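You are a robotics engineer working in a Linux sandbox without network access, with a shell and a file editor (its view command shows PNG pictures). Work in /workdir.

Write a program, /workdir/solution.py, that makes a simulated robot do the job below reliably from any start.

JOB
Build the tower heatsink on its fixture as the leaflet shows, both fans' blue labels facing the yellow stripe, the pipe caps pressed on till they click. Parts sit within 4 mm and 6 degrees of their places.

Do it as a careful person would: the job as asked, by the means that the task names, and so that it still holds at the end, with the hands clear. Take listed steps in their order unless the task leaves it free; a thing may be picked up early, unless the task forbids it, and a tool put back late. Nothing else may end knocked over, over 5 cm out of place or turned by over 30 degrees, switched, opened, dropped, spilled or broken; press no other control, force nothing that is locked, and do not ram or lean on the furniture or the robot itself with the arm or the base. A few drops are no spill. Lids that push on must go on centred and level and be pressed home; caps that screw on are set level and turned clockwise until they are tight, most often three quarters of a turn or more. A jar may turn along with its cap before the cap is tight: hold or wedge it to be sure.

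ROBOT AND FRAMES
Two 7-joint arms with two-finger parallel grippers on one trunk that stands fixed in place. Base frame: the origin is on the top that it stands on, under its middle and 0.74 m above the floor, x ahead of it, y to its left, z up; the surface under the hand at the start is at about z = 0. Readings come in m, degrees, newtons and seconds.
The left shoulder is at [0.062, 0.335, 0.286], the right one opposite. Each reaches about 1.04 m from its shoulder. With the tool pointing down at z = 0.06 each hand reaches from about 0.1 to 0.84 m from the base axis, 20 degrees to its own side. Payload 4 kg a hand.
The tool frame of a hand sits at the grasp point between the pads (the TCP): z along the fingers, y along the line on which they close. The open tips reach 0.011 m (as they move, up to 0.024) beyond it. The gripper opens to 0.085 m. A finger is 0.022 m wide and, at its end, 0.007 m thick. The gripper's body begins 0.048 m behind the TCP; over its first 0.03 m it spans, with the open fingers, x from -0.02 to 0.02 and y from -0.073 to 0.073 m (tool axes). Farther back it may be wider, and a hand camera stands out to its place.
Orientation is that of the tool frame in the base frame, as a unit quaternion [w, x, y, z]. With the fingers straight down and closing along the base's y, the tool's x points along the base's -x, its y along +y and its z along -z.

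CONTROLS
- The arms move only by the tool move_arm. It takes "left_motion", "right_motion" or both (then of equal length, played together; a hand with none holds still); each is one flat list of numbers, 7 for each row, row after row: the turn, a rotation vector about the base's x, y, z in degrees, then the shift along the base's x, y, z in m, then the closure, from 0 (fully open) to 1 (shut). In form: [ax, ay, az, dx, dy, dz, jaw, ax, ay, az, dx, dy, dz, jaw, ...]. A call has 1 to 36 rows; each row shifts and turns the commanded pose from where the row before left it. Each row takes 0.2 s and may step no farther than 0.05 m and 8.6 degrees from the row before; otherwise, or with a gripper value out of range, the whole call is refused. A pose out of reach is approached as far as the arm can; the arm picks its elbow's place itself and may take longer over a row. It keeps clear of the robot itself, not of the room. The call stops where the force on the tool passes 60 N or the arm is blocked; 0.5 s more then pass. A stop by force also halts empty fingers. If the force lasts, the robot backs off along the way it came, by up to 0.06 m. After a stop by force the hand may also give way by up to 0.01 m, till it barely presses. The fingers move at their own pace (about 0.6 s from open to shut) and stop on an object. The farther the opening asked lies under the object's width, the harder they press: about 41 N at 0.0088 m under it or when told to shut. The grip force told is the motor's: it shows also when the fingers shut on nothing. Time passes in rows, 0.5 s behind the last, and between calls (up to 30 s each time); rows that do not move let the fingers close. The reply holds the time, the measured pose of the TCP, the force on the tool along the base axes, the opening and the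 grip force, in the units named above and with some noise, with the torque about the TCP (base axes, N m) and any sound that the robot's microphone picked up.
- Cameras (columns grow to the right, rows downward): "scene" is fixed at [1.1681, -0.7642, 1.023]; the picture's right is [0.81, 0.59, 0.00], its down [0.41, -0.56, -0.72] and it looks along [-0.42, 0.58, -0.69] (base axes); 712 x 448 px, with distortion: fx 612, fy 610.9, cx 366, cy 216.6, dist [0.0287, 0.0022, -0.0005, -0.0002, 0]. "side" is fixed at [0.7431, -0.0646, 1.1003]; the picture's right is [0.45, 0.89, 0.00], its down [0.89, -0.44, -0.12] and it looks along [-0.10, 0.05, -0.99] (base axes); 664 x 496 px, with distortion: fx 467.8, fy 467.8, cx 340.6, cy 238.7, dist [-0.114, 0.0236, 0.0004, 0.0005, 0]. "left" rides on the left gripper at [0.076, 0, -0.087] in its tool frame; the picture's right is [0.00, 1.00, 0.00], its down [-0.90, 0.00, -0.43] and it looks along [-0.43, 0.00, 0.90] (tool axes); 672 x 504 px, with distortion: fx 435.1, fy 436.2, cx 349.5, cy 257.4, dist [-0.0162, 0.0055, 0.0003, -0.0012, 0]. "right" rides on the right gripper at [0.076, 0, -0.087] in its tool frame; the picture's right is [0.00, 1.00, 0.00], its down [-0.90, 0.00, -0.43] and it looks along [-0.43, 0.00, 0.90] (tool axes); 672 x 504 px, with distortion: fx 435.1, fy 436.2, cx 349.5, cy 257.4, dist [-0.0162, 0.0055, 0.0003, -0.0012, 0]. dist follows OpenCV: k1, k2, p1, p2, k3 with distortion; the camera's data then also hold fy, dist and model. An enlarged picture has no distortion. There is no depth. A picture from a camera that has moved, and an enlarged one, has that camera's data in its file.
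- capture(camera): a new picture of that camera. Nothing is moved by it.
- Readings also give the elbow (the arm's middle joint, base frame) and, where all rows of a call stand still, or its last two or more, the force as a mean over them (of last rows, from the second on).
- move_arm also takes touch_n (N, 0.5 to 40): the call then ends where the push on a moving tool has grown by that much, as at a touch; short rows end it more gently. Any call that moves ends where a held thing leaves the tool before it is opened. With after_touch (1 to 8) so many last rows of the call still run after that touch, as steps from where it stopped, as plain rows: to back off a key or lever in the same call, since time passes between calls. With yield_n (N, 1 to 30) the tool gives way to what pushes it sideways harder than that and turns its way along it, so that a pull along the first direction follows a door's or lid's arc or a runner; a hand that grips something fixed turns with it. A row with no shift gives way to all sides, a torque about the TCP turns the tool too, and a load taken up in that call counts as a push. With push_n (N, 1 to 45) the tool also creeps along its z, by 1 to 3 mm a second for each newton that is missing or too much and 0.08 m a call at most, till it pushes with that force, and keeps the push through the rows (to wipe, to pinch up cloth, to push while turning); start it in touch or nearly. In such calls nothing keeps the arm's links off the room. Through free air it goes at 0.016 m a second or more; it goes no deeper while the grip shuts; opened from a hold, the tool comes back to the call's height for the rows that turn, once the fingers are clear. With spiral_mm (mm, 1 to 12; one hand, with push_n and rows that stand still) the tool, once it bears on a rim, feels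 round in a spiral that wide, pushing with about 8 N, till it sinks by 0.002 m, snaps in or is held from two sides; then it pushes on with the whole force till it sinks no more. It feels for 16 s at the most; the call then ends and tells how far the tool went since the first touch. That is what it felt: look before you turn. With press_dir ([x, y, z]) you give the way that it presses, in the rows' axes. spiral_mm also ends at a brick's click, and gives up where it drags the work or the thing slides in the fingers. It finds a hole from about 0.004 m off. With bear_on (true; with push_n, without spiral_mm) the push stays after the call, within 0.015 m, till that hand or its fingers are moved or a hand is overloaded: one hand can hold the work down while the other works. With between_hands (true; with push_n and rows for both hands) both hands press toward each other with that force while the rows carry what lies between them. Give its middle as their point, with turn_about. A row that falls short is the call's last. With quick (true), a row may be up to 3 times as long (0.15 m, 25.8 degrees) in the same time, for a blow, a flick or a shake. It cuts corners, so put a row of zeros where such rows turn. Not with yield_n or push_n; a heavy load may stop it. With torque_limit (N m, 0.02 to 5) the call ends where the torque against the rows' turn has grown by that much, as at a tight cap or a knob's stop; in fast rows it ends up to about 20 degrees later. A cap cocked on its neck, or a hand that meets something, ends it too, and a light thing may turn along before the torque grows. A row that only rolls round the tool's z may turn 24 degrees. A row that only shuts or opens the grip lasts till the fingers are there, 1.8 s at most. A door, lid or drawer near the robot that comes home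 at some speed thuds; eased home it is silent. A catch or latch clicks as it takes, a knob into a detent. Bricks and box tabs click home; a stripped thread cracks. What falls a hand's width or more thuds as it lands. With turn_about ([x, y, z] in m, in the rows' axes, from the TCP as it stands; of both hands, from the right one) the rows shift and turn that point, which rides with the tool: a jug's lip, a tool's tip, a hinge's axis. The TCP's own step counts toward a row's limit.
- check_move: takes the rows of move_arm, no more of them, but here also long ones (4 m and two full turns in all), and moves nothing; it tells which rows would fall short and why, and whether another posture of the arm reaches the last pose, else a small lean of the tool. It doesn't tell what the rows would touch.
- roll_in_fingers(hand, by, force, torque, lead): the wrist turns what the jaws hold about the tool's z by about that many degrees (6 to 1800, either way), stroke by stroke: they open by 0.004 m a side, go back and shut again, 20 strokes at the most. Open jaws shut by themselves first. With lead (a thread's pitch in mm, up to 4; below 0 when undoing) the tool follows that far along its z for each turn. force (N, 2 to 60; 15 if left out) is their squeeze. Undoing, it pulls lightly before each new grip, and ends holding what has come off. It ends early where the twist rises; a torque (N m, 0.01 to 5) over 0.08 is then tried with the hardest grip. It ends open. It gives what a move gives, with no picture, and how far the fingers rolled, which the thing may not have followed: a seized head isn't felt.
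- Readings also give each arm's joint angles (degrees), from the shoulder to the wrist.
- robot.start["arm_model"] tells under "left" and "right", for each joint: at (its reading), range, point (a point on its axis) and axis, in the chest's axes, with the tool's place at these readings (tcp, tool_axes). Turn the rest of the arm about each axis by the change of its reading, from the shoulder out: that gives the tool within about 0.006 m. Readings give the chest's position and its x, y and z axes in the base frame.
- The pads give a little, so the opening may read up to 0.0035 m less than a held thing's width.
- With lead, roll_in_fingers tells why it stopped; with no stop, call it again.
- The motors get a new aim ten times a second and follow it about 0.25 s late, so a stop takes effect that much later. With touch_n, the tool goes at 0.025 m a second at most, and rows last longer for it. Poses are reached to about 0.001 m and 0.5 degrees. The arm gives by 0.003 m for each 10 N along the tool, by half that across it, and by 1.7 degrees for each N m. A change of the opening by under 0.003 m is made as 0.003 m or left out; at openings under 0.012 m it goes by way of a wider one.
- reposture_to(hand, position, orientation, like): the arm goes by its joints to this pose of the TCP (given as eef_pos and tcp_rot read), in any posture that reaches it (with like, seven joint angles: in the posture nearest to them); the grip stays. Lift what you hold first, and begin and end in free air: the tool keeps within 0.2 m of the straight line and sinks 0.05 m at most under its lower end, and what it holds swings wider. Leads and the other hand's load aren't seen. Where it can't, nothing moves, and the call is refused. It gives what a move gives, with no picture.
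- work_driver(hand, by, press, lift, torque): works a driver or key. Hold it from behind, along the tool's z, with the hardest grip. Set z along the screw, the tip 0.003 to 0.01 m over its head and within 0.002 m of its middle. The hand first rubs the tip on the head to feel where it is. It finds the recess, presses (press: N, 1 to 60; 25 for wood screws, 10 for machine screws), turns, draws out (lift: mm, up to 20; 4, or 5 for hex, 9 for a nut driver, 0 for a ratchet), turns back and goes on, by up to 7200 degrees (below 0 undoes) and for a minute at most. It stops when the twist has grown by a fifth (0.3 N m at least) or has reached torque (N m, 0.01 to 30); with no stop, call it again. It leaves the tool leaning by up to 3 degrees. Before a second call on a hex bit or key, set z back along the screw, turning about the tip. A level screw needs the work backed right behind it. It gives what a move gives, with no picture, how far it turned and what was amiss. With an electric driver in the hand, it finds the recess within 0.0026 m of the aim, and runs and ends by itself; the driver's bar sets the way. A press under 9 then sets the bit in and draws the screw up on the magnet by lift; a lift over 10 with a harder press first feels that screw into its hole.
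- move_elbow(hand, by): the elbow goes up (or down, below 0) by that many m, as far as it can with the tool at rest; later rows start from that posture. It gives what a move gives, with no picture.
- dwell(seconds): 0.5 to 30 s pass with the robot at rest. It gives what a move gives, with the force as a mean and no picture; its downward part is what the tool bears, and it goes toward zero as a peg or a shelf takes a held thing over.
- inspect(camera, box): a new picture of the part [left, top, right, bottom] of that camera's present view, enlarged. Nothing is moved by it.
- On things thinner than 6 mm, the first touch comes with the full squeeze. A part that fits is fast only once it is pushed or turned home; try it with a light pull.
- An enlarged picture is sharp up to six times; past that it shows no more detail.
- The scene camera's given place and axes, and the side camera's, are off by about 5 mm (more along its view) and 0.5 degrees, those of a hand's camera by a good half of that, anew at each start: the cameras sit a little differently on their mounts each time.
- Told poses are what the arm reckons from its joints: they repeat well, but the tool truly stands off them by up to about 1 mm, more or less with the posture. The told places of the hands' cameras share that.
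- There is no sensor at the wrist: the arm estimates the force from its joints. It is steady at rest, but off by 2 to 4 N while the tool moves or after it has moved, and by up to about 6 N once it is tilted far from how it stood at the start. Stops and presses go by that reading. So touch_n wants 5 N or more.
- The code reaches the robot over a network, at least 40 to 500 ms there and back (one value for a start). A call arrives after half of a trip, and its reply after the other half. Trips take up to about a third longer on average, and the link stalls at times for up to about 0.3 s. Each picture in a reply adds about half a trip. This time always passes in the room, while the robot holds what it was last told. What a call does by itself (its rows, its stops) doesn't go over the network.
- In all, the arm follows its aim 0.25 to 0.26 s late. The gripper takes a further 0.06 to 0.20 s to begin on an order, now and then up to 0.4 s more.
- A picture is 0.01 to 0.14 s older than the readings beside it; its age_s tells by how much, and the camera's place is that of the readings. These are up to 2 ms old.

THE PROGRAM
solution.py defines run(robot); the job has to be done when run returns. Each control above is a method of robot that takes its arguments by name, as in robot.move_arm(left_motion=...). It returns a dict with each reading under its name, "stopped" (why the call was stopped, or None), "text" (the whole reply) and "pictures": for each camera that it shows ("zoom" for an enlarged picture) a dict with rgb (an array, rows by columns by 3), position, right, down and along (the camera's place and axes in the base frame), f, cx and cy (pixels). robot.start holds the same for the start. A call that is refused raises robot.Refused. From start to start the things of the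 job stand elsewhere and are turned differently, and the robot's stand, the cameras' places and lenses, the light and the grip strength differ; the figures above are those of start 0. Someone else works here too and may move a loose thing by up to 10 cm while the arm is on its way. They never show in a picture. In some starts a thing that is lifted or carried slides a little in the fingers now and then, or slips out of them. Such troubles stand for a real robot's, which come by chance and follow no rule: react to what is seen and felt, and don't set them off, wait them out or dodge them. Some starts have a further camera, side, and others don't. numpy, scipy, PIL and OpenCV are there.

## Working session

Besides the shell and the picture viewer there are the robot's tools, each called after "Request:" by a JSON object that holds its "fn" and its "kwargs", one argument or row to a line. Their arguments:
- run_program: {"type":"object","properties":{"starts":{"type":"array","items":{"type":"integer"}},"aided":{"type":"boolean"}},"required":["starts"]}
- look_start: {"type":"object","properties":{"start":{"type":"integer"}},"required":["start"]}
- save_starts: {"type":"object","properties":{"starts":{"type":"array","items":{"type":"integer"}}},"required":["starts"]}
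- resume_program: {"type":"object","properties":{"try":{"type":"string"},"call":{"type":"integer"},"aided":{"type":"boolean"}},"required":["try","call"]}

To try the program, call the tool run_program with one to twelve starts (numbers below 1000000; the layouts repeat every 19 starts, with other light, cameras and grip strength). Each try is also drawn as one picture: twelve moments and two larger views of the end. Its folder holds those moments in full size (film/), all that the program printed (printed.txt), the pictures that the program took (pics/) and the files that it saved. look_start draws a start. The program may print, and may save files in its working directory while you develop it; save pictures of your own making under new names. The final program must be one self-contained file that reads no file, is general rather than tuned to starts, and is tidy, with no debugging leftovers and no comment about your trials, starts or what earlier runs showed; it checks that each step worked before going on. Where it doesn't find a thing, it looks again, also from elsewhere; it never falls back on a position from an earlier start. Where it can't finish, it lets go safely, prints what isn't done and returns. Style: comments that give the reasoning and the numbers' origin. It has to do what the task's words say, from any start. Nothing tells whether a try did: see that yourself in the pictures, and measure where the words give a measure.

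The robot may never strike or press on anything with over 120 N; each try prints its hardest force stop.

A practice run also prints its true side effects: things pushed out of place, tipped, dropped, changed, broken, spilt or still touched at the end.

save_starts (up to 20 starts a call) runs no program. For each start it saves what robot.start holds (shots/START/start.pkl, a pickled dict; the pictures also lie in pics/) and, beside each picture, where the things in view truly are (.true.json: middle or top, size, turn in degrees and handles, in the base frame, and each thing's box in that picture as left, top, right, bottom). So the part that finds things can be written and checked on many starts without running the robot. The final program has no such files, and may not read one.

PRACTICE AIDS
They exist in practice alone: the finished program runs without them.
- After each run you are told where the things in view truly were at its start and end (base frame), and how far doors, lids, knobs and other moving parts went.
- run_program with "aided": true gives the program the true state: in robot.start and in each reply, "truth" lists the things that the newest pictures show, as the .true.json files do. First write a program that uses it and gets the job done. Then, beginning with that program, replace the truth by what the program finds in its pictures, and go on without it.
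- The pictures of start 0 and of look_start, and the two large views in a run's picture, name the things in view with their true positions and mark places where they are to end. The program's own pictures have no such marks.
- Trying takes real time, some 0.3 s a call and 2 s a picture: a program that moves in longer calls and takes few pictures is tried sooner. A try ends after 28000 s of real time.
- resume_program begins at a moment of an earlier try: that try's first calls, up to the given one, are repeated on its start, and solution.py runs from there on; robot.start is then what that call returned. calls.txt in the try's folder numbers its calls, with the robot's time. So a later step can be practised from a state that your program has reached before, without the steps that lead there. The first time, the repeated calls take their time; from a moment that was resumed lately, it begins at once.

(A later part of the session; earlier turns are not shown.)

Request:
{"fn": "run_program", "kwargs": {
  "starts": [123,124,125,126,127,128,129,130,131,132,133,134]
}}

```text
start 123: the program ran to its end; ended at 1739 s after 700 calls; force stops 0; side effects: none; picture: runs/047_start123/film.png
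truly, at the start (base frame, m): base block middle [0.585, -0.195, 0.018], turned 90.0 degrees; spring bracket middle [0.51, -0.195, 0.021], turned 90.0 degrees; fan cradle middle [0.395, -0.19, 0.021], turned 90.0 degrees; tower fan middle [0.57, 0.35, 0.046], turned 90.0 degrees; tower fan middle [0.485, 0.35, 0.046], turned 90.0 degrees; fin pack middle [0.581, 0.19, 0.013], turned 90.0 degrees; fin pack middle [0.507, 0.19, 0.013], turned 90.0 degrees; fin pack middle [0.433, 0.19, 0.013], turned 90.0 degrees; fin pack middle [0.359, 0.19, 0.013], turned 90.0 degrees; fin pack middle [0.385, 0.35, 0.013], turned 90.0 degrees; top cover middle [0.41, -0.35, 0.015], turned 90.0 degrees; short heat pipe middle [0.52, -0.41, 0.082], turned 90.0 degrees; short heat pipe middle [0.52, -0.37, 0.082], turned 90.0 degrees; short heat pipe middle [0.52, -0.33, 0.082], turned 90.0 degrees; short heat pipe middle [0.52, -0.29, 0.082], turned 90.0 degrees; pipe cap middle [0.585, -0.41, 0.017], turned 90.0 degrees
truly, at the end (base frame, m): base block middle [0.5, 0.0, 0.03], turned 90.0 degrees; spring bracket middle [0.501, 0.0, 0.049], turned 90.0 degrees; fan cradle middle [0.5, 0.0, 0.06], turned 90.0 degrees; tower fan middle [0.466, 0.0, 0.102], turned 90.0 degrees; tower fan middle [0.536, 0.0, 0.102], turned 90.0 degrees; fin pack middle [0.5, 0.0, 0.121], turned 90.0 degrees; fin pack middle [0.5, 0.0, 0.079], turned 90.0 degrees; fin pack middle [0.5, 0.0, 0.135], turned 90.0 degrees; fin pack middle [0.5, 0.0, 0.107], turned 90.0 degrees; fin pack middle [0.5, 0.0, 0.093], turned 90.0 degrees; top cover middle [0.5, 0.0, 0.145], turned 90.0 degrees; short heat pipe middle [0.5, -0.011, 0.098], turned 90.0 degrees; short heat pipe middle [0.5, 0.011, 0.098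], turned 91.0 degrees; short heat pipe middle [0.5, -0.033, 0.098], turned -14.0 degrees; short heat pipe middle [0.5, 0.033, 0.098], turned 91.0 degrees; pipe cap middle [0.5, 0.033, 0.166], turned 90.0 degrees
Setback: the heat pipe slipped out of the fingers
Setback: the heat pipe had to be set down for a better grip
Setback: the fin pack slipped out of the fingers
The heatsink is built.

start 124: the program ran to its end; ended at 1113 s after 511 calls; force stops 0; side effects: none; picture: runs/047_start124/film.png
truly, at the start (base frame, m): base block middle [0.585, -0.195, 0.018], turned 90.0 degrees; spring bracket middle [0.51, -0.195, 0.021], turned 90.0 degrees; fan cradle middle [0.395, -0.19, 0.021], turned 90.0 degrees; tower fan middle [0.57, 0.35, 0.046], turned 90.0 degrees; tower fan middle [0.485, 0.35, 0.046], turned 90.0 degrees; fin pack middle [0.581, 0.19, 0.013], turned 90.0 degrees; fin pack middle [0.507, 0.19, 0.013], turned 90.0 degrees; fin pack middle [0.433, 0.19, 0.013], turned 90.0 degrees; fin pack middle [0.359, 0.19, 0.013], turned 90.0 degrees; fin pack middle [0.385, 0.35, 0.013], turned 90.0 degrees; top cover middle [0.41, -0.35, 0.015], turned 90.0 degrees; short heat pipe middle [0.52, -0.41, 0.082], turned 90.0 degrees; short heat pipe middle [0.52, -0.37, 0.082], turned 90.0 degrees; short heat pipe middle [0.52, -0.33, 0.082], turned 90.0 degrees; short heat pipe middle [0.52, -0.29, 0.082], turned 90.0 degrees; pipe cap middle [0.585, -0.41, 0.017], turned 90.0 degrees
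truly, at the end (base frame, m): base block middle [0.5, 0.0, 0.03], turned 90.0 degrees; spring bracket middle [0.501, 0.0, 0.049], turned 90.0 degrees; fan cradle middle [0.5, 0.0, 0.06], turned 90.0 degrees; tower fan middle [0.535, -0.001, 0.102], turned 90.0 degrees; tower fan middle [0.465, -0.001, 0.102], turned 90.0 degrees; fin pack middle [0.5, -0.001, 0.135], turned 90.0 degrees; fin pack middle [0.5, -0.001, 0.107], turned 90.0 degrees; fin pack middle [0.5, -0.001, 0.121], turned 90.0 degrees; fin pack middle [0.5, -0.001, 0.093], turned 90.0 degrees; fin pack middle [0.5, 0.0, 0.079], turned 90.0 degrees; top cover middle [0.5, -0.001, 0.145], turned 90.0 degrees; short heat pipe middle [0.5, -0.011, 0.098], turned 92.0 degrees; short heat pipe middle [0.5, -0.033, 0.098], turned 95.0 degrees; short heat pipe middle [0.5, 0.033, 0.098], turned 96.0 degrees; short heat pipe middle [0.5, 0.011, 0.098], turned 93.0 degrees; pipe cap middle [0.5, 0.01, 0.166], turned 90.0 degrees
The heatsink is built.

start 125: the program ran to its end; ended at 1143 s after 491 calls; force stops 0; side effects: none; picture: runs/047_start125/film.png
truly, at the start (base frame, m): base block middle [0.585, -0.195, 0.018], turned 90.0 degrees; spring bracket middle [0.51, -0.195, 0.021], turned 90.0 degrees; fan cradle middle [0.395, -0.19, 0.021], turned 90.0 degrees; tower fan middle [0.57, 0.35, 0.046], turned 90.0 degrees; tower fan middle [0.485, 0.35, 0.046], turned 90.0 degrees; fin pack middle [0.581, 0.19, 0.013], turned 90.0 degrees; fin pack middle [0.507, 0.19, 0.013], turned 90.0 degrees; fin pack middle [0.433, 0.19, 0.013], turned 90.0 degrees; fin pack middle [0.359, 0.19, 0.013], turned 90.0 degrees; fin pack middle [0.385, 0.35, 0.013], turned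 90.0 degrees; top cover middle [0.41, -0.35, 0.015], turned 90.0 degrees; short heat pipe middle [0.52, -0.41, 0.082], turned 90.0 degrees; short heat pipe middle [0.52, -0.37, 0.082], turned 90.0 degrees; short heat pipe middle [0.52, -0.33, 0.082], turned 90.0 degrees; short heat pipe middle [0.52, -0.29, 0.082], turned 90.0 degrees; pipe cap middle [0.585, -0.41, 0.017], turned 90.0 degrees
truly, at the end (base frame, m): base block middle [0.5, 0.001, 0.03], turned 90.0 degrees; spring bracket middle [0.501, 0.0, 0.049], turned 90.0 degrees; fan cradle middle [0.5, 0.001, 0.06], turned 90.0 degrees; tower fan middle [0.536, 0.0, 0.102], turned 90.0 degrees; tower fan middle [0.465, 0.0, 0.102], turned 90.0 degrees; fin pack middle [0.5, 0.001, 0.121], turned 90.0 degrees; fin pack middle [0.5, 0.001, 0.093], turned 90.0 degrees; fin pack middle [0.5, 0.001, 0.107], turned 90.0 degrees; fin pack middle [0.5, 0.001, 0.079], turned 90.0 degrees; fin pack middle [0.5, 0.001, 0.135], turned 90.0 degrees; top cover middle [0.5, 0.001, 0.145], turned 91.0 degrees; short heat pipe middle [0.501, -0.01, 0.098], turned 90.0 degrees; short heat pipe middle [0.5, -0.032, 0.098], turned 90.0 degrees; short heat pipe middle [0.501, 0.034, 0.098], turned 90.0 degrees; short heat pipe middle [0.501, 0.012, 0.098], turned 90.0 degrees; pipe cap middle [0.501, 0.012, 0.166], turned 90.0 degrees
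The heatsink is built.

start 126: the program ran to its end; ended at 1197 s after 516 calls; force stops 0; side effects: none; picture: runs/047_start126/film.png
truly, at the start (base frame, m): base block middle [0.635, -0.195, 0.018], turned 90.0 degrees; spring bracket middle [0.56, -0.195, 0.021], turned 90.0 degrees; fan cradle middle [0.445, -0.19, 0.021], turned 90.0 degrees; tower fan middle [0.62, 0.35, 0.046], turned 90.0 degrees; tower fan middle [0.535, 0.35, 0.046], turned 90.0 degrees; fin pack middle [0.631, 0.19, 0.013], turned 90.0 degrees; fin pack middle [0.557, 0.19, 0.013], turned 90.0 degrees; fin pack middle [0.483, 0.19, 0.013], turned 90.0 degrees; fin pack middle [0.409, 0.19, 0.013], turned 90.0 degrees; fin pack middle [0.435, 0.35, 0.013], turned 90.0 degrees; top cover middle [0.46, -0.35, 0.015], turned 90.0 degrees; short heat pipe middle [0.57, -0.41, 0.082], turned 90.0 degrees; short heat pipe middle [0.57, -0.37, 0.082], turned 90.0 degrees; short heat pipe middle [0.57, -0.33, 0.082], turned 90.0 degrees; short heat pipe middle [0.57, -0.29, 0.082], turned 90.0 degrees; pipe cap middle [0.635, -0.41, 0.017], turned 90.0 degrees
truly, at the end (base frame, m): base block middle [0.55, 0.0, 0.03], turned 90.0 degrees; spring bracket middle [0.551, -0.001, 0.049], turned 90.0 degrees; fan cradle middle [0.55, -0.001, 0.06], turned 90.0 degrees; tower fan middle [0.586, -0.001, 0.102], turned 90.0 degrees; tower fan middle [0.515, -0.001, 0.102], turned 89.0 degrees; fin pack middle [0.55, -0.001, 0.123], turned 89.0 degrees; fin pack middle [0.55, -0.001, 0.095], turned 90.0 degrees; fin pack middle [0.55, -0.001, 0.109], turned 89.0 degrees; fin pack middle [0.55, -0.002, 0.137], turned 89.0 degrees; fin pack middle [0.55, -0.001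, 0.081], turned 90.0 degrees; top cover middle [0.55, -0.002, 0.147], turned 90.0 degrees; short heat pipe middle [0.55, -0.034, 0.098], turned 91.0 degrees; short heat pipe middle [0.55, -0.012, 0.098], turned 90.0 degrees; short heat pipe middle [0.551, 0.032, 0.099], turned 88.0 degrees; short heat pipe middle [0.55, 0.01, 0.098], turned 90.0 degrees; pipe cap middle [0.55, 0.009, 0.167], turned 90.0 degrees
The heatsink is built.

start 127: the program ran to its end; ended at 1588 s after 726 calls; force stops 0; side effects: none; picture: runs/047_start127/film.png
truly, at the start (base frame, m): base block middle [0.585, -0.245, 0.018], turned 90.0 degrees; spring bracket middle [0.51, -0.245, 0.021], turned 90.0 degrees; fan cradle middle [0.395, -0.24, 0.021], turned 90.0 degrees; tower fan middle [0.57, 0.3, 0.046], turned 90.0 degrees; tower fan middle [0.485, 0.3, 0.046], turned 90.0 degrees; fin pack middle [0.581, 0.14, 0.013], turned 90.0 degrees; fin pack middle [0.507, 0.14, 0.013], turned 90.0 degrees; fin pack middle [0.433, 0.14, 0.013], turned 90.0 degrees; fin pack middle [0.359, 0.14, 0.013], turned 90.0 degrees; fin pack middle [0.385, 0.3, 0.013], turned 90.0 degrees; top cover middle [0.41, -0.4, 0.015], turned 90.0 degrees; short heat pipe middle [0.52, -0.46, 0.082], turned 90.0 degrees; short heat pipe middle [0.52, -0.42, 0.082], turned 90.0 degrees; short heat pipe middle [0.52, -0.38, 0.082], turned 90.0 degrees; short heat pipe middle [0.52, -0.34, 0.082], turned 90.0 degrees; pipe cap middle [0.585, -0.46, 0.017], turned 90.0 degrees
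truly, at the end (base frame, m): base block middle [0.5, -0.05, 0.03], turned 90.0 degrees; spring bracket middle [0.5, -0.05, 0.049], turned 90.0 degrees; fan cradle middle [0.5, -0.05, 0.06], turned 90.0 degrees; tower fan middle [0.536, -0.05, 0.102], turned 90.0 degrees; tower fan middle [0.465, -0.049, 0.102], turned 90.0 degrees; fin pack middle [0.5, -0.05, 0.135], turned 90.0 degrees; fin pack middle [0.5, -0.05, 0.121], turned 90.0 degrees; fin pack middle [0.5, -0.05, 0.107], turned 90.0 degrees; fin pack middle [0.5, -0.05, 0.079], turned 90.0 degrees; fin pack middle [0.5, -0.05, 0.093], turned 90.0 degrees; top cover middle [0.5, -0.05, 0.145], turned 90.0 degrees; short heat pipe middle [0.5, -0.017, 0.098], turned 89.0 degrees; short heat pipe middle [0.5, -0.061, 0.098], turned 91.0 degrees; short heat pipe middle [0.5, -0.039, 0.098], turned 90.0 degrees; short heat pipe middle [0.5, -0.083, 0.098], turned 91.0 degrees; pipe cap middle [0.5, -0.039, 0.166], turned 90.0 degrees
The heatsink is built.

start 128: the program ran to its end; ended at 1172 s after 502 calls; force stops 0; side effects: none; picture: runs/047_start128/film.png
truly, at the start (base frame, m): base block middle [0.585, -0.195, 0.018], turned 90.0 degrees; spring bracket middle [0.51, -0.195, 0.021], turned 90.0 degrees; fan cradle middle [0.395, -0.19, 0.021], turned 90.0 degrees; tower fan middle [0.57, 0.35, 0.046], turned 90.0 degrees; tower fan middle [0.485, 0.35, 0.046], turned 90.0 degrees; fin pack middle [0.581, 0.19, 0.013], turned 90.0 degrees; fin pack middle [0.507, 0.19, 0.013], turned 90.0 degrees; fin pack middle [0.433, 0.19, 0.013], turned 90.0 degrees; fin pack middle [0.359, 0.19, 0.013], turned 90.0 degrees; fin pack middle [0.385, 0.35, 0.013], turned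 90.0 degrees; top cover middle [0.41, -0.35, 0.015], turned 90.0 degrees; short heat pipe middle [0.52, -0.41, 0.082], turned 90.0 degrees; short heat pipe middle [0.52, -0.37, 0.082], turned 90.0 degrees; short heat pipe middle [0.52, -0.33, 0.082], turned 90.0 degrees; short heat pipe middle [0.52, -0.29, 0.082], turned 90.0 degrees; pipe cap middle [0.585, -0.41, 0.017], turned 90.0 degrees
truly, at the end (base frame, m): base block middle [0.5, 0.001, 0.03], turned 90.0 degrees; spring bracket middle [0.5, 0.0, 0.049], turned 90.0 degrees; fan cradle middle [0.5, 0.0, 0.06], turned 90.0 degrees; tower fan middle [0.535, 0.0, 0.102], turned 90.0 degrees; tower fan middle [0.465, 0.0, 0.102], turned 90.0 degrees; fin pack middle [0.499, 0.0, 0.121], turned 90.0 degrees; fin pack middle [0.5, 0.0, 0.093], turned 90.0 degrees; fin pack middle [0.499, 0.0, 0.135], turned 90.0 degrees; fin pack middle [0.5, 0.0, 0.107], turned 90.0 degrees; fin pack middle [0.5, 0.0, 0.079], turned 90.0 degrees; top cover middle [0.499, 0.0, 0.145], turned 90.0 degrees; short heat pipe middle [0.5, -0.032, 0.098], turned 89.0 degrees; short heat pipe middle [0.5, -0.01, 0.098], turned 90.0 degrees; short heat pipe middle [0.5, 0.034, 0.098], turned 90.0 degrees; short heat pipe middle [0.5, 0.011, 0.098], turned 90.0 degrees; pipe cap middle [0.499, 0.034, 0.166], turned 90.0 degrees
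The heatsink is built.

start 129: the program ran to its end; ended at 1134 s after 524 calls; force stops 0; side effects: none; picture: runs/047_start129/film.png
truly, at the start (base frame, m): base block middle [0.585, -0.245, 0.018], turned 90.0 degrees; spring bracket middle [0.51, -0.245, 0.021], turned 90.0 degrees; fan cradle middle [0.395, -0.24, 0.021], turned 90.0 degrees; tower fan middle [0.568, 0.317, 0.046], turned 91.0 degrees; tower fan middle [0.483, 0.315, 0.046], turned 91.0 degrees; fin pack middle [0.583, 0.157, 0.013], turned 91.0 degrees; fin pack middle [0.509, 0.155, 0.013], turned 91.0 degrees; fin pack middle [0.435, 0.154, 0.013], turned 91.0 degrees; fin pack middle [0.362, 0.152, 0.013], turned 91.0 degrees; fin pack middle [0.383, 0.312, 0.013], turned 91.0 degrees; top cover middle [0.41, -0.4, 0.015], turned 90.0 degrees; short heat pipe middle [0.52, -0.46, 0.082], turned 90.0 degrees; short heat pipe middle [0.52, -0.42, 0.082], turned 90.0 degrees; short heat pipe middle [0.52, -0.38, 0.082], turned 90.0 degrees; short heat pipe middle [0.52, -0.34, 0.082], turned 90.0 degrees; pipe cap middle [0.585, -0.46, 0.017], turned 90.0 degrees
truly, at the end (base frame, m): base block middle [0.501, -0.05, 0.03], turned 90.0 degrees; spring bracket middle [0.501, -0.05, 0.049], turned 90.0 degrees; fan cradle middle [0.5, -0.05, 0.06], turned 90.0 degrees; tower fan middle [0.536, -0.051, 0.102], turned 90.0 degrees; tower fan middle [0.465, -0.051, 0.102], turned 90.0 degrees; fin pack middle [0.5, -0.05, 0.121], turned -90.0 degrees; fin pack middle [0.5, -0.051, 0.135], turned 90.0 degrees; fin pack middle [0.5, -0.05, 0.107], turned 90.0 degrees; fin pack middle [0.5, -0.05, 0.093], turned 90.0 degrees; fin pack middle [0.5, -0.05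, 0.079], turned 90.0 degrees; top cover middle [0.5, -0.05, 0.145], turned 90.0 degrees; short heat pipe middle [0.501, -0.083, 0.098], turned 79.0 degrees; short heat pipe middle [0.501, -0.061, 0.098], turned 84.0 degrees; short heat pipe middle [0.501, -0.017, 0.098], turned 87.0 degrees; short heat pipe middle [0.501, -0.039, 0.098], turned 86.0 degrees; pipe cap middle [0.501, -0.039, 0.166], turned 90.0 degrees
The heatsink is built.

start 130: the program ran to its end; ended at 1330 s after 599 calls; force stops 0; side effects: none; picture: runs/047_start130/film.png
truly, at the start (base frame, m): base block middle [0.585, -0.245, 0.018], turned 90.0 degrees; spring bracket middle [0.51, -0.245, 0.021], turned 90.0 degrees; fan cradle middle [0.395, -0.24, 0.021], turned 90.0 degrees; tower fan middle [0.57, 0.3, 0.046], turned 90.0 degrees; tower fan middle [0.485, 0.3, 0.046], turned 90.0 degrees; fin pack middle [0.581, 0.14, 0.013], turned 90.0 degrees; fin pack middle [0.507, 0.14, 0.013], turned 90.0 degrees; fin pack middle [0.433, 0.14, 0.013], turned 90.0 degrees; fin pack middle [0.359, 0.14, 0.013], turned 90.0 degrees; fin pack middle [0.385, 0.3, 0.013], turned 90.0 degrees; top cover middle [0.41, -0.4, 0.015], turned 90.0 degrees; short heat pipe middle [0.52, -0.46, 0.082], turned 90.0 degrees; short heat pipe middle [0.52, -0.42, 0.082], turned 90.0 degrees; short heat pipe middle [0.52, -0.38, 0.082], turned 90.0 degrees; short heat pipe middle [0.52, -0.34, 0.082], turned 90.0 degrees; pipe cap middle [0.585, -0.46, 0.017], turned 90.0 degrees
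truly, at the end (base frame, m): base block middle [0.501, -0.049, 0.03], turned 90.0 degrees; spring bracket middle [0.5, -0.049, 0.049], turned 90.0 degrees; fan cradle middle [0.5, -0.049, 0.06], turned 90.0 degrees; tower fan middle [0.536, -0.049, 0.102], turned 90.0 degrees; tower fan middle [0.465, -0.049, 0.102], turned -170.0 degrees; fin pack middle [0.5, -0.05, 0.137], turned 89.0 degrees; fin pack middle [0.5, -0.049, 0.081], turned 90.0 degrees; fin pack middle [0.5, -0.05, 0.123], turned 89.0 degrees; fin pack middle [0.5, -0.049, 0.095], turned 90.0 degrees; fin pack middle [0.5, -0.05, 0.109], turned 89.0 degrees; top cover middle [0.5, -0.05, 0.147], turned 89.0 degrees; short heat pipe middle [0.5, -0.082, 0.098], turned 88.0 degrees; short heat pipe middle [0.5, -0.06, 0.098], turned 90.0 degrees; short heat pipe middle [0.501, -0.016, 0.099], turned 86.0 degrees; short heat pipe middle [0.5, -0.039, 0.098], turned 100.0 degrees; pipe cap middle [0.5, -0.083, 0.166], turned 77.0 degrees
Setback: the fan slipped out of the fingers
Setback: the fan had to be set down for a better grip
The heatsink is built.

start 131: the program ran to its end; ended at 1178 s after 504 calls; force stops 0; side effects: none; picture: runs/047_start131/film.png
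truly, at the start (base frame, m): base block middle [0.585, -0.195, 0.018], turned 90.0 degrees; spring bracket middle [0.51, -0.195, 0.021], turned 90.0 degrees; fan cradle middle [0.395, -0.19, 0.021], turned 90.0 degrees; tower fan middle [0.567, 0.366, 0.046], turned 91.0 degrees; tower fan middle [0.482, 0.365, 0.046], turned 91.0 degrees; fin pack middle [0.581, 0.207, 0.013], turned 91.0 degrees; fin pack middle [0.507, 0.205, 0.013], turned 91.0 degrees; fin pack middle [0.433, 0.204, 0.013], turned 91.0 degrees; fin pack middle [0.359, 0.203, 0.013], turned 91.0 degrees; fin pack middle [0.382, 0.363, 0.013], turned 91.0 degrees; top cover middle [0.41, -0.35, 0.015], turned 90.0 degrees; short heat pipe middle [0.52, -0.41, 0.082], turned 90.0 degrees; short heat pipe middle [0.52, -0.37, 0.082], turned 90.0 degrees; short heat pipe middle [0.52, -0.33, 0.082], turned 90.0 degrees; short heat pipe middle [0.52, -0.29, 0.082], turned 90.0 degrees; pipe cap middle [0.585, -0.41, 0.017], turned 90.0 degrees
truly, at the end (base frame, m): base block middle [0.5, 0.0, 0.03], turned 90.0 degrees; spring bracket middle [0.5, 0.001, 0.049], turned 90.0 degrees; fan cradle middle [0.5, 0.0, 0.06], turned 90.0 degrees; tower fan middle [0.535, 0.0, 0.102], turned 90.0 degrees; tower fan middle [0.465, 0.0, 0.102], turned 90.0 degrees; fin pack middle [0.5, 0.0, 0.135], turned 90.0 degrees; fin pack middle [0.5, 0.0, 0.079], turned 90.0 degrees; fin pack middle [0.5, 0.0, 0.121], turned 90.0 degrees; fin pack middle [0.5, 0.0, 0.093], turned 90.0 degrees; fin pack middle [0.5, 0.0, 0.107], turned 90.0 degrees; top cover middle [0.5, 0.0, 0.145], turned 90.0 degrees; short heat pipe middle [0.5, -0.011, 0.098], turned 89.0 degrees; short heat pipe middle [0.5, -0.033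, 0.098], turned 90.0 degrees; short heat pipe middle [0.5, 0.033, 0.098], turned 89.0 degrees; short heat pipe middle [0.5, 0.011, 0.098], turned 90.0 degrees; pipe cap middle [0.5, -0.011, 0.166], turned 90.0 degrees
The heatsink is built.

start 132: the program ran to its end; ended at 1138 s after 538 calls; force stops 0; side effects: none; picture: runs/047_start132/film.png
truly, at the start (base frame, m): base block middle [0.585, -0.245, 0.018], turned 90.0 degrees; spring bracket middle [0.51, -0.245, 0.021], turned 90.0 degrees; fan cradle middle [0.395, -0.24, 0.021], turned 90.0 degrees; tower fan middle [0.57, 0.3, 0.046], turned 90.0 degrees; tower fan middle [0.485, 0.3, 0.046], turned 90.0 degrees; fin pack middle [0.581, 0.14, 0.013], turned 90.0 degrees; fin pack middle [0.507, 0.14, 0.013], turned 90.0 degrees; fin pack middle [0.433, 0.14, 0.013], turned 90.0 degrees; fin pack middle [0.359, 0.14, 0.013], turned 90.0 degrees; fin pack middle [0.385, 0.3, 0.013], turned 90.0 degrees; top cover middle [0.41, -0.4, 0.015], turned 90.0 degrees; short heat pipe middle [0.52, -0.46, 0.082], turned 90.0 degrees; short heat pipe middle [0.52, -0.42, 0.082], turned 90.0 degrees; short heat pipe middle [0.52, -0.38, 0.082], turned 90.0 degrees; short heat pipe middle [0.52, -0.34, 0.082], turned 90.0 degrees; pipe cap middle [0.585, -0.46, 0.017], turned 90.0 degrees
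truly, at the end (base frame, m): base block middle [0.5, -0.05, 0.03], turned 90.0 degrees; spring bracket middle [0.5, -0.05, 0.049], turned 90.0 degrees; fan cradle middle [0.501, -0.05, 0.06], turned 91.0 degrees; tower fan middle [0.536, -0.05, 0.102], turned 91.0 degrees; tower fan middle [0.466, -0.05, 0.102], turned 91.0 degrees; fin pack middle [0.501, -0.05, 0.135], turned 90.0 degrees; fin pack middle [0.501, -0.05, 0.121], turned 91.0 degrees; fin pack middle [0.501, -0.05, 0.107], turned 91.0 degrees; fin pack middle [0.501, -0.05, 0.079], turned 91.0 degrees; fin pack middle [0.501, -0.05, 0.093], turned 91.0 degrees; top cover middle [0.501, -0.05, 0.145], turned 90.0 degrees; short heat pipe middle [0.5, -0.039, 0.098], turned 93.0 degrees; short heat pipe middle [0.5, -0.061, 0.098], turned 92.0 degrees; short heat pipe middle [0.5, -0.017, 0.098], turned 85.0 degrees; short heat pipe middle [0.501, -0.083, 0.098], turned 91.0 degrees; pipe cap middle [0.5, -0.017, 0.166], turned 90.0 degrees
Setback: the fin pack slipped out of the fingers
The heatsink is built.

start 133: the program ran to its end; ended at 1398 s after 623 calls; force stops 0; side effects: none; picture: runs/047_start133/film.png
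truly, at the start (base frame, m): base block middle [0.635, -0.195, 0.018], turned 90.0 degrees; spring bracket middle [0.56, -0.195, 0.021], turned 90.0 degrees; fan cradle middle [0.445, -0.19, 0.021], turned 90.0 degrees; tower fan middle [0.634, 0.378, 0.046], turned 91.0 degrees; tower fan middle [0.549, 0.377, 0.046], turned 91.0 degrees; fin pack middle [0.648, 0.219, 0.013], turned 91.0 degrees; fin pack middle [0.574, 0.217, 0.013], turned 91.0 degrees; fin pack middle [0.5, 0.216, 0.013], turned 91.0 degrees; fin pack middle [0.426, 0.215, 0.013], turned 91.0 degrees; fin pack middle [0.449, 0.375, 0.013], turned 91.0 degrees; top cover middle [0.46, -0.35, 0.015], turned 90.0 degrees; short heat pipe middle [0.57, -0.41, 0.082], turned 90.0 degrees; short heat pipe middle [0.57, -0.37, 0.082], turned 90.0 degrees; short heat pipe middle [0.57, -0.33, 0.082], turned 90.0 degrees; short heat pipe middle [0.57, -0.29, 0.082], turned 90.0 degrees; pipe cap middle [0.635, -0.41, 0.017], turned 90.0 degrees
truly, at the end (base frame, m): base block middle [0.55, 0.0, 0.03], turned 90.0 degrees; spring bracket middle [0.55, 0.001, 0.049], turned 90.0 degrees; fan cradle middle [0.55, 0.0, 0.06], turned 90.0 degrees; tower fan middle [0.585, 0.001, 0.102], turned 90.0 degrees; tower fan middle [0.514, 0.0, 0.102], turned 90.0 degrees; fin pack middle [0.549, 0.0, 0.137], turned 90.0 degrees; fin pack middle [0.549, 0.0, 0.123], turned 90.0 degrees; fin pack middle [0.55, 0.0, 0.095], turned 90.0 degrees; fin pack middle [0.55, 0.0, 0.081], turned 90.0 degrees; fin pack middle [0.55, 0.0, 0.109], turned 90.0 degrees; top cover middle [0.549, 0.0, 0.147], turned 90.0 degrees; short heat pipe middle [0.55, -0.011, 0.098], turned 99.0 degrees; short heat pipe middle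 [0.55, 0.011, 0.098], turned 99.0 degrees; short heat pipe middle [0.549, 0.033, 0.099], turned 98.0 degrees; short heat pipe middle [0.55, -0.033, 0.098], turned 79.0 degrees; pipe cap middle [0.549, 0.033, 0.167], turned 90.0 degrees
Setback: the fin pack slipped out of the fingers
The heatsink is built.

start 134: the program ran to its end; ended at 1318 s after 551 calls; force stops 0; side effects: none; picture: runs/047_start134/film.png
truly, at the start (base frame, m): base block middle [0.585, -0.245, 0.018], turned 90.0 degrees; spring bracket middle [0.51, -0.245, 0.021], turned 90.0 degrees; fan cradle middle [0.395, -0.24, 0.021], turned 90.0 degrees; tower fan middle [0.585, 0.333, 0.046], turned 92.0 degrees; tower fan middle [0.501, 0.329, 0.046], turned 92.0 degrees; fin pack middle [0.603, 0.173, 0.013], turned 92.0 degrees; fin pack middle [0.529, 0.17, 0.013], turned 92.0 degrees; fin pack middle [0.455, 0.167, 0.013], turned 92.0 degrees; fin pack middle [0.381, 0.164, 0.013], turned 92.0 degrees; fin pack middle [0.401, 0.325, 0.013], turned 92.0 degrees; top cover middle [0.41, -0.4, 0.015], turned 90.0 degrees; short heat pipe middle [0.52, -0.46, 0.082], turned 90.0 degrees; short heat pipe middle [0.52, -0.42, 0.082], turned 90.0 degrees; short heat pipe middle [0.52, -0.38, 0.082], turned 90.0 degrees; short heat pipe middle [0.52, -0.34, 0.082], turned 90.0 degrees; pipe cap middle [0.585, -0.46, 0.017], turned 90.0 degrees
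truly, at the end (base frame, m): base block middle [0.501, -0.049, 0.03], turned 90.0 degrees; spring bracket middle [0.501, -0.049, 0.049], turned 90.0 degrees; fan cradle middle [0.501, -0.049, 0.06], turned 90.0 degrees; tower fan middle [0.466, -0.049, 0.102], turned 90.0 degrees; tower fan middle [0.536, -0.049, 0.102], turned 89.0 degrees; fin pack middle [0.501, -0.05, 0.121], turned 89.0 degrees; fin pack middle [0.501, -0.049, 0.079], turned 90.0 degrees; fin pack middle [0.501, -0.05, 0.135], turned 89.0 degrees; fin pack middle [0.501, -0.05, 0.093], turned 90.0 degrees; fin pack middle [0.501, -0.05, 0.107], turned 90.0 degrees; top cover middle [0.501, -0.05, 0.145], turned 89.0 degrees; short heat pipe middle [0.5, -0.061, 0.098], turned 92.0 degrees; short heat pipe middle [0.501, -0.082, 0.098], turned 124.0 degrees; short heat pipe middle [0.501, -0.017, 0.098], turned 90.0 degrees; short heat pipe middle [0.5, -0.038, 0.098], turned 99.0 degrees; pipe cap middle [0.5, -0.061, 0.166], turned 90.0 degrees
Setback: the heat pipe slipped out of the fingers
The heatsink is built.
```

```bash
cd /workdir; for s in 126 130 133 124; do echo "== $s"; awk '/^---- fan cradle/{p=1} /^---- fin pack \[0, 0, 28/{p=0} p' runs/047_start$s/log.txt | grep -E "^(----|held|entry|seat|TROUBLE)" | cut -c1-150; done; echo; echo == 129; awk '/^---- fin pack/{p=1} /^---- fan /{p=0} p' runs/047_start129/log.txt | grep -E "^(----|close|askew|survey|seat |TROUBLE|touched|not)" | cut -c1-150
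```

```text
== 126
---- fan cradle [0, 0, 0] 399.0
held fan cradle [ 0.   0.4 -0.4  0.1 -0.   0.3] q 0.99/1.00 #44
entry False 117.0 [-0.4 -0.9 -2. ]
seat True -0.0 [ 0.   0.  -0.6] [-0.2  0.3 -0.  -0.2  0.1  0.4]
seated fan cradle [-0.4  0.2  0.2  0.   0.1  0.5] q 0.94/0.88 #45
---- fin pack [0, 0, 0] 459.6
held fin pack [ 0.3 -0.2  0.4  0.1  0.   0.2] q 1.00/1.00 #49
entry False 88.2 [0.6 0.2 1.8]
seat True 0.8 [1.  0.2 1.6] [ 0.5  0.1  0.8 -0.  -0.5 -0.1]
seated fin pack [-0.5  0.5 -0.6 -0.  -0.1  0.1] q 0.94/1.00 #50
---- fin pack [0, 0, 14] 523.7
held fin pack [ 0.1  0.   0.2 -0.   0.   0. ] q 0.99/1.00 #53
entry False 73.0 [ 1.2  0.3 -0.3]
seat True 1.1 [0.7 1.2 3.2] [ 1.2 -0.3  1.1 -0.   0.3  0. ]
seated fin pack [-0.7 -0.1 -0.3  0.  -0.1  0.1] q 0.97/1.00 #54
== 130
---- fan cradle [0, 0, 0] 388.1
held fan cradle [ 0.3 -0.1  0.2 -0.   0.1  0.3] q 1.00/1.00 #44
entry False 116.6 [-1.3 -1.1  1.2]
seat True 0.7 [-0.7  0.2  3.3] [-0.4  0.4  0.7  0.2  0.1  0.2]
seated fan cradle [-0.   0.6  0.5  0.1 -0.   0.3] q 0.95/0.88 #45
---- fin pack [0, 0, 0] 447.8
held fin pack [-0.2  0.3  0.3  0.   0.1  0.2] q 1.00/1.00 #49
entry False 87.8 [-1.   0.6 -0.1]
seat True 1.4 [-0.3  1.4  1.6] [ 0.5 -0.5  1.4 -0.2 -0.4 -0.3]
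seated fin pack [-0.2 -0.6  0.5 -0.  -0.1  0. ] q 0.90/1.00 #50
---- fin pack [0, 0, 14] 507.5
held fin pack [ 0.1  0.4 -0.1 -0.  -0.1 -0.2] q 1.00/1.00 #53
entry False 74.0 [ 0.5  0.5 -1.4]
seat True 1.7 [-0.4  1.   1.8] [ 1.  -0.   1.7 -0.1  0.2  0.4]
seated fin pack [-0.5  0.3  0.4 -0.1 -0.1  0. ] q 0.96/1.00 #54
== 133
---- fan cradle [0, 0, 0] 631.9
held fan cradle [ 0.1  0.6  0.1  0.2 -0.1 -0.3] q 0.99/1.00 #93
entry False 116.1 [ 3.5 -0.7  2.6]
seat True -0.2 [2.3 1.6 3. ] [-0.   0.3 -0.2 -0.1  0.2 -0. ]
seated fan cradle [ 0.1  0.4 -0.   0.1  0.  -0. ] q 0.94/0.88 #94
---- fin pack [0, 0, 0] 690.7
TROUBLE the fin pack slipped out of the fingers [ 424.8  259.5   64.   116.1 -114.8   22.8]
held fin pack [ 0.4  0.2  0.1 -0.   0.1 -0.6] q 1.00/1.00 #101
entry False 87.5 [-1.3  0.2  0.2]
seat True 1.3 [-2.   1.5  1.6] [-0.7 -0.2  1.3 -0.2 -0.1  0. ]
seated fin pack [ 0.8 -0.5 -0.2 -0.1  0.1 -0.1] q 0.91/1.00 #102
---- fin pack [0, 0, 14] 787.0
held fin pack [ 0.3 -0.1  0.2  0.   0.   0. ] q 0.99/1.00 #105
entry False 72.6 [ 0.1 -0.1  0.3]
seat True 1.4 [-2.2 -0.8  0.6] [ 0.8  0.5  1.4  0.1  0.1 -0.2]
seated fin pack [ 0.8 -0.2 -0.3 -0.   0.1 -0.1] q 0.93/0.88 #106
== 124
---- fan cradle [0, 0, 0] 377.5
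held fan cradle [ 0.8 -0.9  0.4 -0.2 -0.1 -0. ] q 1.00/1.00 #44
entry False 116.6 [-0.3  0.6  0.3]
seat True 0.3 [-1.   2.   2.4] [ 0.4  0.3  0.3  0.  -0.2 -0.2]
seated fan cradle [ 0.6  0.6  0.3  0.1  0.1 -0.2] q 0.90/0.75 #45
---- fin pack [0, 0, 0] 436.9
held fin pack [ 0.1 -0.1 -0.  -0.  -0.  -0.2] q 1.00/1.00 #49
entry False 87.5 [ 0.   0.4 -2.5]
seat True 0.8 [ 1.3  0.5 -0.9] [ 0.8  0.2  0.8  0.   0.  -0.2]
seated fin pack [ 0.5  0.4 -0.5 -0.   0.1 -0.1] q 0.94/1.00 #50
---- fin pack [0, 0, 14] 497.4
held fin pack [-0.  -0.2  0.2 -0.  -0.1  0. ] q 1.00/1.00 #53
entry False 73.4 [ 1.7  1.4 -0.5]
seat True 0.9 [-1.2 -0.1  0.1] [ 0.2  0.1  0.9 -0.1 -0.   0.2]
seated fin pack [ 1.4  0.3 -0.8  0.   0.1 -0.2] q 0.94/1.00 #54

== 129
---- fin pack [0, 0, 0] 427.9
survey fin pack [22. 52.] [511.1 155.6  20.2   0.    0.    1.5] q 1.00/1.00
survey fin pack [22. 52.] [384.8 312.3  19.7   0.   -0.    1.5] q 1.00/1.00
survey fin pack [22. 52.] [363.1 151.7  19.9  -0.   -0.    1.5] q 1.00/1.00
survey fin pack [22. 52.] [437.1 153.6  20.1  -0.   -0.    1.5] q 0.97/1.00
close fin pack [510.4 155.7  21.1  -0.   -0.    1.7] q 1.00/1.00 #47
close fin pack [515.1 161.   21.2  -0.   -0.    4.2] q 0.11/0.00 #48
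askew fin pack False [511.1 155.6  20.2   0.    0.    1.5] 3 [533.8 154.2  18.9  -0.1   0.3   4.1] q 0.43/0.00 #51
close fin pack [384.  312.8  20.5  -0.   -0.    1.7] q 1.00/1.00 #52
close fin pack [383.4 313.1  20.5  -0.1  -0.    1.7] q 1.00/1.00 #53
seat True 2.0 [0.3 1.3 0.5] [-0.1  0.   2.  -0.1 -0.  -0.2]
---- fin pack [0, 0, 14] 526.6
close fin pack [362.5 152.4  20.5  -0.   -0.    1.7] q 1.00/1.00 #56
close fin pack [361.9 152.7  20.7  -0.1  -0.    1.7] q 1.00/1.00 #57
seat True 1.9 [-1.3  1.3 -0.5] [ 0.9 -0.2  1.9 -0.2 -0.1  0.1]
---- fin pack [0, 0, 28] 568.9
close fin pack [436.5 154.1  20.8  -0.1  -0.    1.7] q 1.00/1.00 #60
close fin pack [436.  154.3  20.9  -0.1  -0.    1.7] q 1.00/1.00 #61
seat True 2.0 [-0.7  0.3  0.6] [ 0.1  0.2  2.  -0.1 -0.5  0.5]
---- fin pack [0, 0, 42] 611.6
close fin pack [584.4 157.8  20.8  -0.1  -0.    1.7] q 1.00/1.00 #64
close fin pack [584.  158.4  20.9  -0.1  -0.    1.7] q 1.00/1.00 #65
touched at pick [ 581.7  202.8   42.8  117.  -113.7   22.9] [ 582.6  202.9   34.2  117.  -113.6   22.9]
close fin pack [ 583.9  157.8   19.8    0.    -0.1 -178.3] q 1.00/1.00 #66
seat True 2.0 [0.9 0.8 2.2] [ 1.  -0.1  2.  -0.3 -0.3 -0. ]
---- fin pack [0, 0, 56] 687.2
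survey fin pack [22. 52.] [531.6 198.4  20.4  -0.    0.    4.2] q 1.00/1.00
survey fin pack [22. 52.] [530.  220.3  20.2  -0.   -0.    4.3] q 0.63/0.17
survey fin pack [22. 52.] [533.2 176.4  20.    0.   -0.    4.3] q 0.63/0.12
survey fin pack [22. 52.] [528.4 242.3  20.1  -0.   -0.    4.1] q 0.51/0.06
close fin pack [530.4 198.9  20.6  -0.1  -0.    4.3] q 1.00/1.00 #70
close fin pack [530.4 199.2  20.6  -0.1  -0.    4.3] q 1.00/1.00 #71
seat True 2.0 [-1.7  0.9  0.7] [ 0.6 -0.2  2.  -0.1 -0.1  0.3]
```

```bash
cd /workdir && grep -E "^(----|close|askew|TROUBLE|touched|not|spiral)" runs/047_start127/log.txt | cut -c1-170 | head -120
```

```text
---- base block [0, 0, 0] 103.8
close base block [ 510.8 -218.7   29.9   -0.    -0.     1.3] q 0.37/0.08 #15
askew base block False [ 510.8 -225.3   29.9   -0.    -0.     0.3] 3 [ 510.6 -222.6   16.8   -0.1    0.5    0.1] q 0.49/0.16 #18
askew base block True [ 432.2 -241.3   44.2    0.    -0.     0.1] 3 [ 428.9 -242.3   25.7   -0.5   10.4    0.2] q 0.52/0.41 #39
askew base block True [ 408.2 -251.4   44.    -0.    -0.     0.1] 3 [ 429.8 -241.1   26.    -1.4   -9.     0.6] q 0.50/0.36 #42
askew base block True [ 591.9 -247.1   44.     0.    -0.    -0. ] 3 [ 592.8 -244.    30.8   -0.9    1.6    0.1] q 0.50/0.01 #45
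askew base block True [ 518.1 -365.5   30.    -0.     0.    -0.3] 3 [ 520.3 -365.3   17.7    1.1  -34.8   -0.8] q 0.46/0.25 #48
askew base block True [ 366.6 -238.5   44.     0.     0.     1.5] 3 [ 360.6 -238.4   35.9    1.1    0.8   -0.4] q 0.61/0.62 #70
askew base block True [516.6  -2.1  42.    0.    0.   90.5] 3 [526.9   9.8  17.5  -1.1   0.1  89.8] q 0.56/0.25 #73
askew base block True [ 592.8 -242.1   44.1   -0.     0.    -0.2] 3 [ 578.1 -244.    30.6    0.7   -4.    -0. ] q 0.41/0.04 #76
askew base block True [649.4 105.8  30.3  -0.   -0.   -0. ] 3 [660.7 119.7  12.3  -0.   12.7   0.1] q 0.34/0.02 #79
close base block [ 585.5 -244.6   30.1    0.    -0.    -0. ] q 1.00/1.00 #81
close base block [ 585.8 -244.6   30.7   -0.    -0.     0. ] q 0.94/1.00 #82
---- heat pipe [0, 33, 0] 415.6
close heat pipe [ 521.  -459.4  158.     0.     0.     0. ] q 1.00/1.00 #86
close heat pipe [ 520.9 -459.7  158.     0.     0.     0. ] q 0.96/1.00 #87
---- heat pipe [0, 11, 0] 462.1
close heat pipe [ 520.6 -379.6  158.     0.     0.     0. ] q 0.98/1.00 #90
close heat pipe [ 520.7 -379.9  158.     0.     0.     0. ] q 0.89/0.89 #91
---- heat pipe [0, -11, 0] 499.4
close heat pipe [ 520.6 -419.7  158.     0.     0.     0. ] q 1.00/1.00 #94
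close heat pipe [ 520.7 -419.4  158.     0.     0.     0. ] q 0.98/1.00 #95
---- heat pipe [0, -33, 0] 537.9
close heat pipe [ 520.7 -339.5  158.     0.     0.     0. ] q 0.91/0.89 #98
close heat pipe [ 520.7 -339.6  158.     0.     0.     0. ] q 0.90/0.89 #99
---- spring bracket [0, 0, 0] 574.0
close spring bracket [ 510.4 -245.1   17.2    0.     0.     0.2] q 0.75/0.33 #103
close spring bracket [ 510.7 -244.9   17.3    0.1    0.     0.2] q 0.75/0.38 #104
---- fan cradle [0, 0, 0] 637.5
close fan cradle [ 395.2 -240.    33.1    0.    -0.     0.2] q 1.00/1.00 #109
close fan cradle [ 395.5 -240.1   33.2    0.     0.     0.2] q 0.98/1.00 #110
---- fin pack [0, 0, 0] 691.2
close fin pack [359.1 140.   20.4  -0.1  -0.    0.1] q 1.00/1.00 #114
close fin pack [359.3 140.2  20.2  -0.1  -0.    0.1] q 1.00/1.00 #115
---- fin pack [0, 0, 14] 749.6
close fin pack [385.1 299.9  20.5  -0.   -0.    0.1] q 1.00/1.00 #118
close fin pack [385.2 300.2  20.4  -0.1  -0.    0.1] q 1.00/1.00 #119
---- fin pack [0, 0, 28] 795.2
close fin pack [433.3 140.2  20.4  -0.1   0.    0.1] q 1.00/1.00 #122
close fin pack [433.4 140.2  20.2  -0.1  -0.    0.1] q 1.00/1.00 #123
---- fin pack [0, 0, 42] 838.1
close fin pack [507.4 140.1  20.6  -0.   -0.    0.1] q 1.00/1.00 #126
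close fin pack [507.1 140.4  20.6  -0.   -0.    0.1] q 1.00/1.00 #127
---- fin pack [0, 0, 56] 877.8
close fin pack [581.4 140.   20.7  -0.   -0.    0.1] q 1.00/1.00 #130
close fin pack [581.1 140.4  20.6  -0.1  -0.    0.1] q 1.00/1.00 #131
---- fan [-35, 0, 0] 917.6
close fan [484.7 300.4  85.5  -0.   -0.1   0.1] q 0.95/1.00 #135
close fan [484.8 300.1  85.8  -0.   -0.1   0. ] q 0.97/0.97 #136
---- fan [35, 0, 0] 966.6
close fan [569.8 300.2  85.7  -0.   -0.1   0.1] q 0.93/0.91 #139
close fan [569.6 300.3  85.9  -0.   -0.1   0.1] q 0.95/1.00 #140
---- top cover [0, 0, 0] 1010.2
close top cover [ 410.6 -399.9   24.2   -0.    -0.     0. ] q 1.00/1.00 #144
close top cover [ 410.8 -399.8   24.3   -0.    -0.    -0. ] q 1.00/1.00 #145
---- pipe cap [0, 33, 0] 1061.4
askew pipe cap False [ 585.4 -378.3   27.     0.     0.     0. ] 3 [ 585.4 -379.8   26.4    0.     0.     0. ] q 0.80/0.80 #168
askew pipe cap False [ 587.4 -418.5   27.     0.     0.     0. ] 3 [ 585.6 -419.8   26.8    0.     0.     0. ] q 0.98/1.00 #171
close pipe cap [ 585.8 -419.8   26.8    0.     0.     0. ] q 1.00/1.00 #172
---- pipe cap [0, 11, 0] 1199.3
close pipe cap [ 522.7 -268.5   27.     0.     0.     0. ] q 0.35/0.20 #176
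askew pipe cap False [ 520.2 -273.6   27.     0.     0.     0. ] 3 [ 520.7 -272.    13.3    0.     0.     0. ] q 0.15/0.07 #179
askew pipe cap False [ 586.3 -458.    27.     0.     0.     0. ] 3 [ 585.6 -459.9   26.9    0.     0.     0. ] q 0.91/0.90 #198
close pipe cap [ 585.8 -459.8   26.9    0.     0.     0. ] q 1.00/1.00 #199
---- pipe cap [0, -11, 0] 1344.4
close pipe cap [ 585.7 -340.    27.     0.     0.     0. ] q 1.00/1.00 #203
close pipe cap [ 586. -340.   27.    0.    0.    0.] q 1.00/1.00 #204
---- pipe cap [0, -33, 0] 1410.3
close pipe cap [ 521.9 -212.    27.     0.     0.     0. ] q 0.30/0.10 #207
askew pipe cap False [ 520.1 -220.2   27.     0.     0.     0. ] 3 [ 520.5 -211.8   12.9    0.     0.     0. ] q 0.27/0.17 #210
close pipe cap [ 504.7 -269.4   27.     0.     0.     0. ] q 0.43/0.20 #212
askew pipe cap False [ 501.8 -273.6   27.     0.     0.     0. ] 3 [ 501.9 -273.8   12.8    0.     0.     0. ] q 0.38/0.20 #215
askew pipe cap False [ 586.7 -378.4   27.     0.     0.     0. ] 3 [ 585.6 -379.6   27.1    0.     0.     0. ] q 0.82/0.73 #232
close pipe cap [ 585.7 -380.    27.1    0.     0.     0. ] q 1.00/1.00 #233
```

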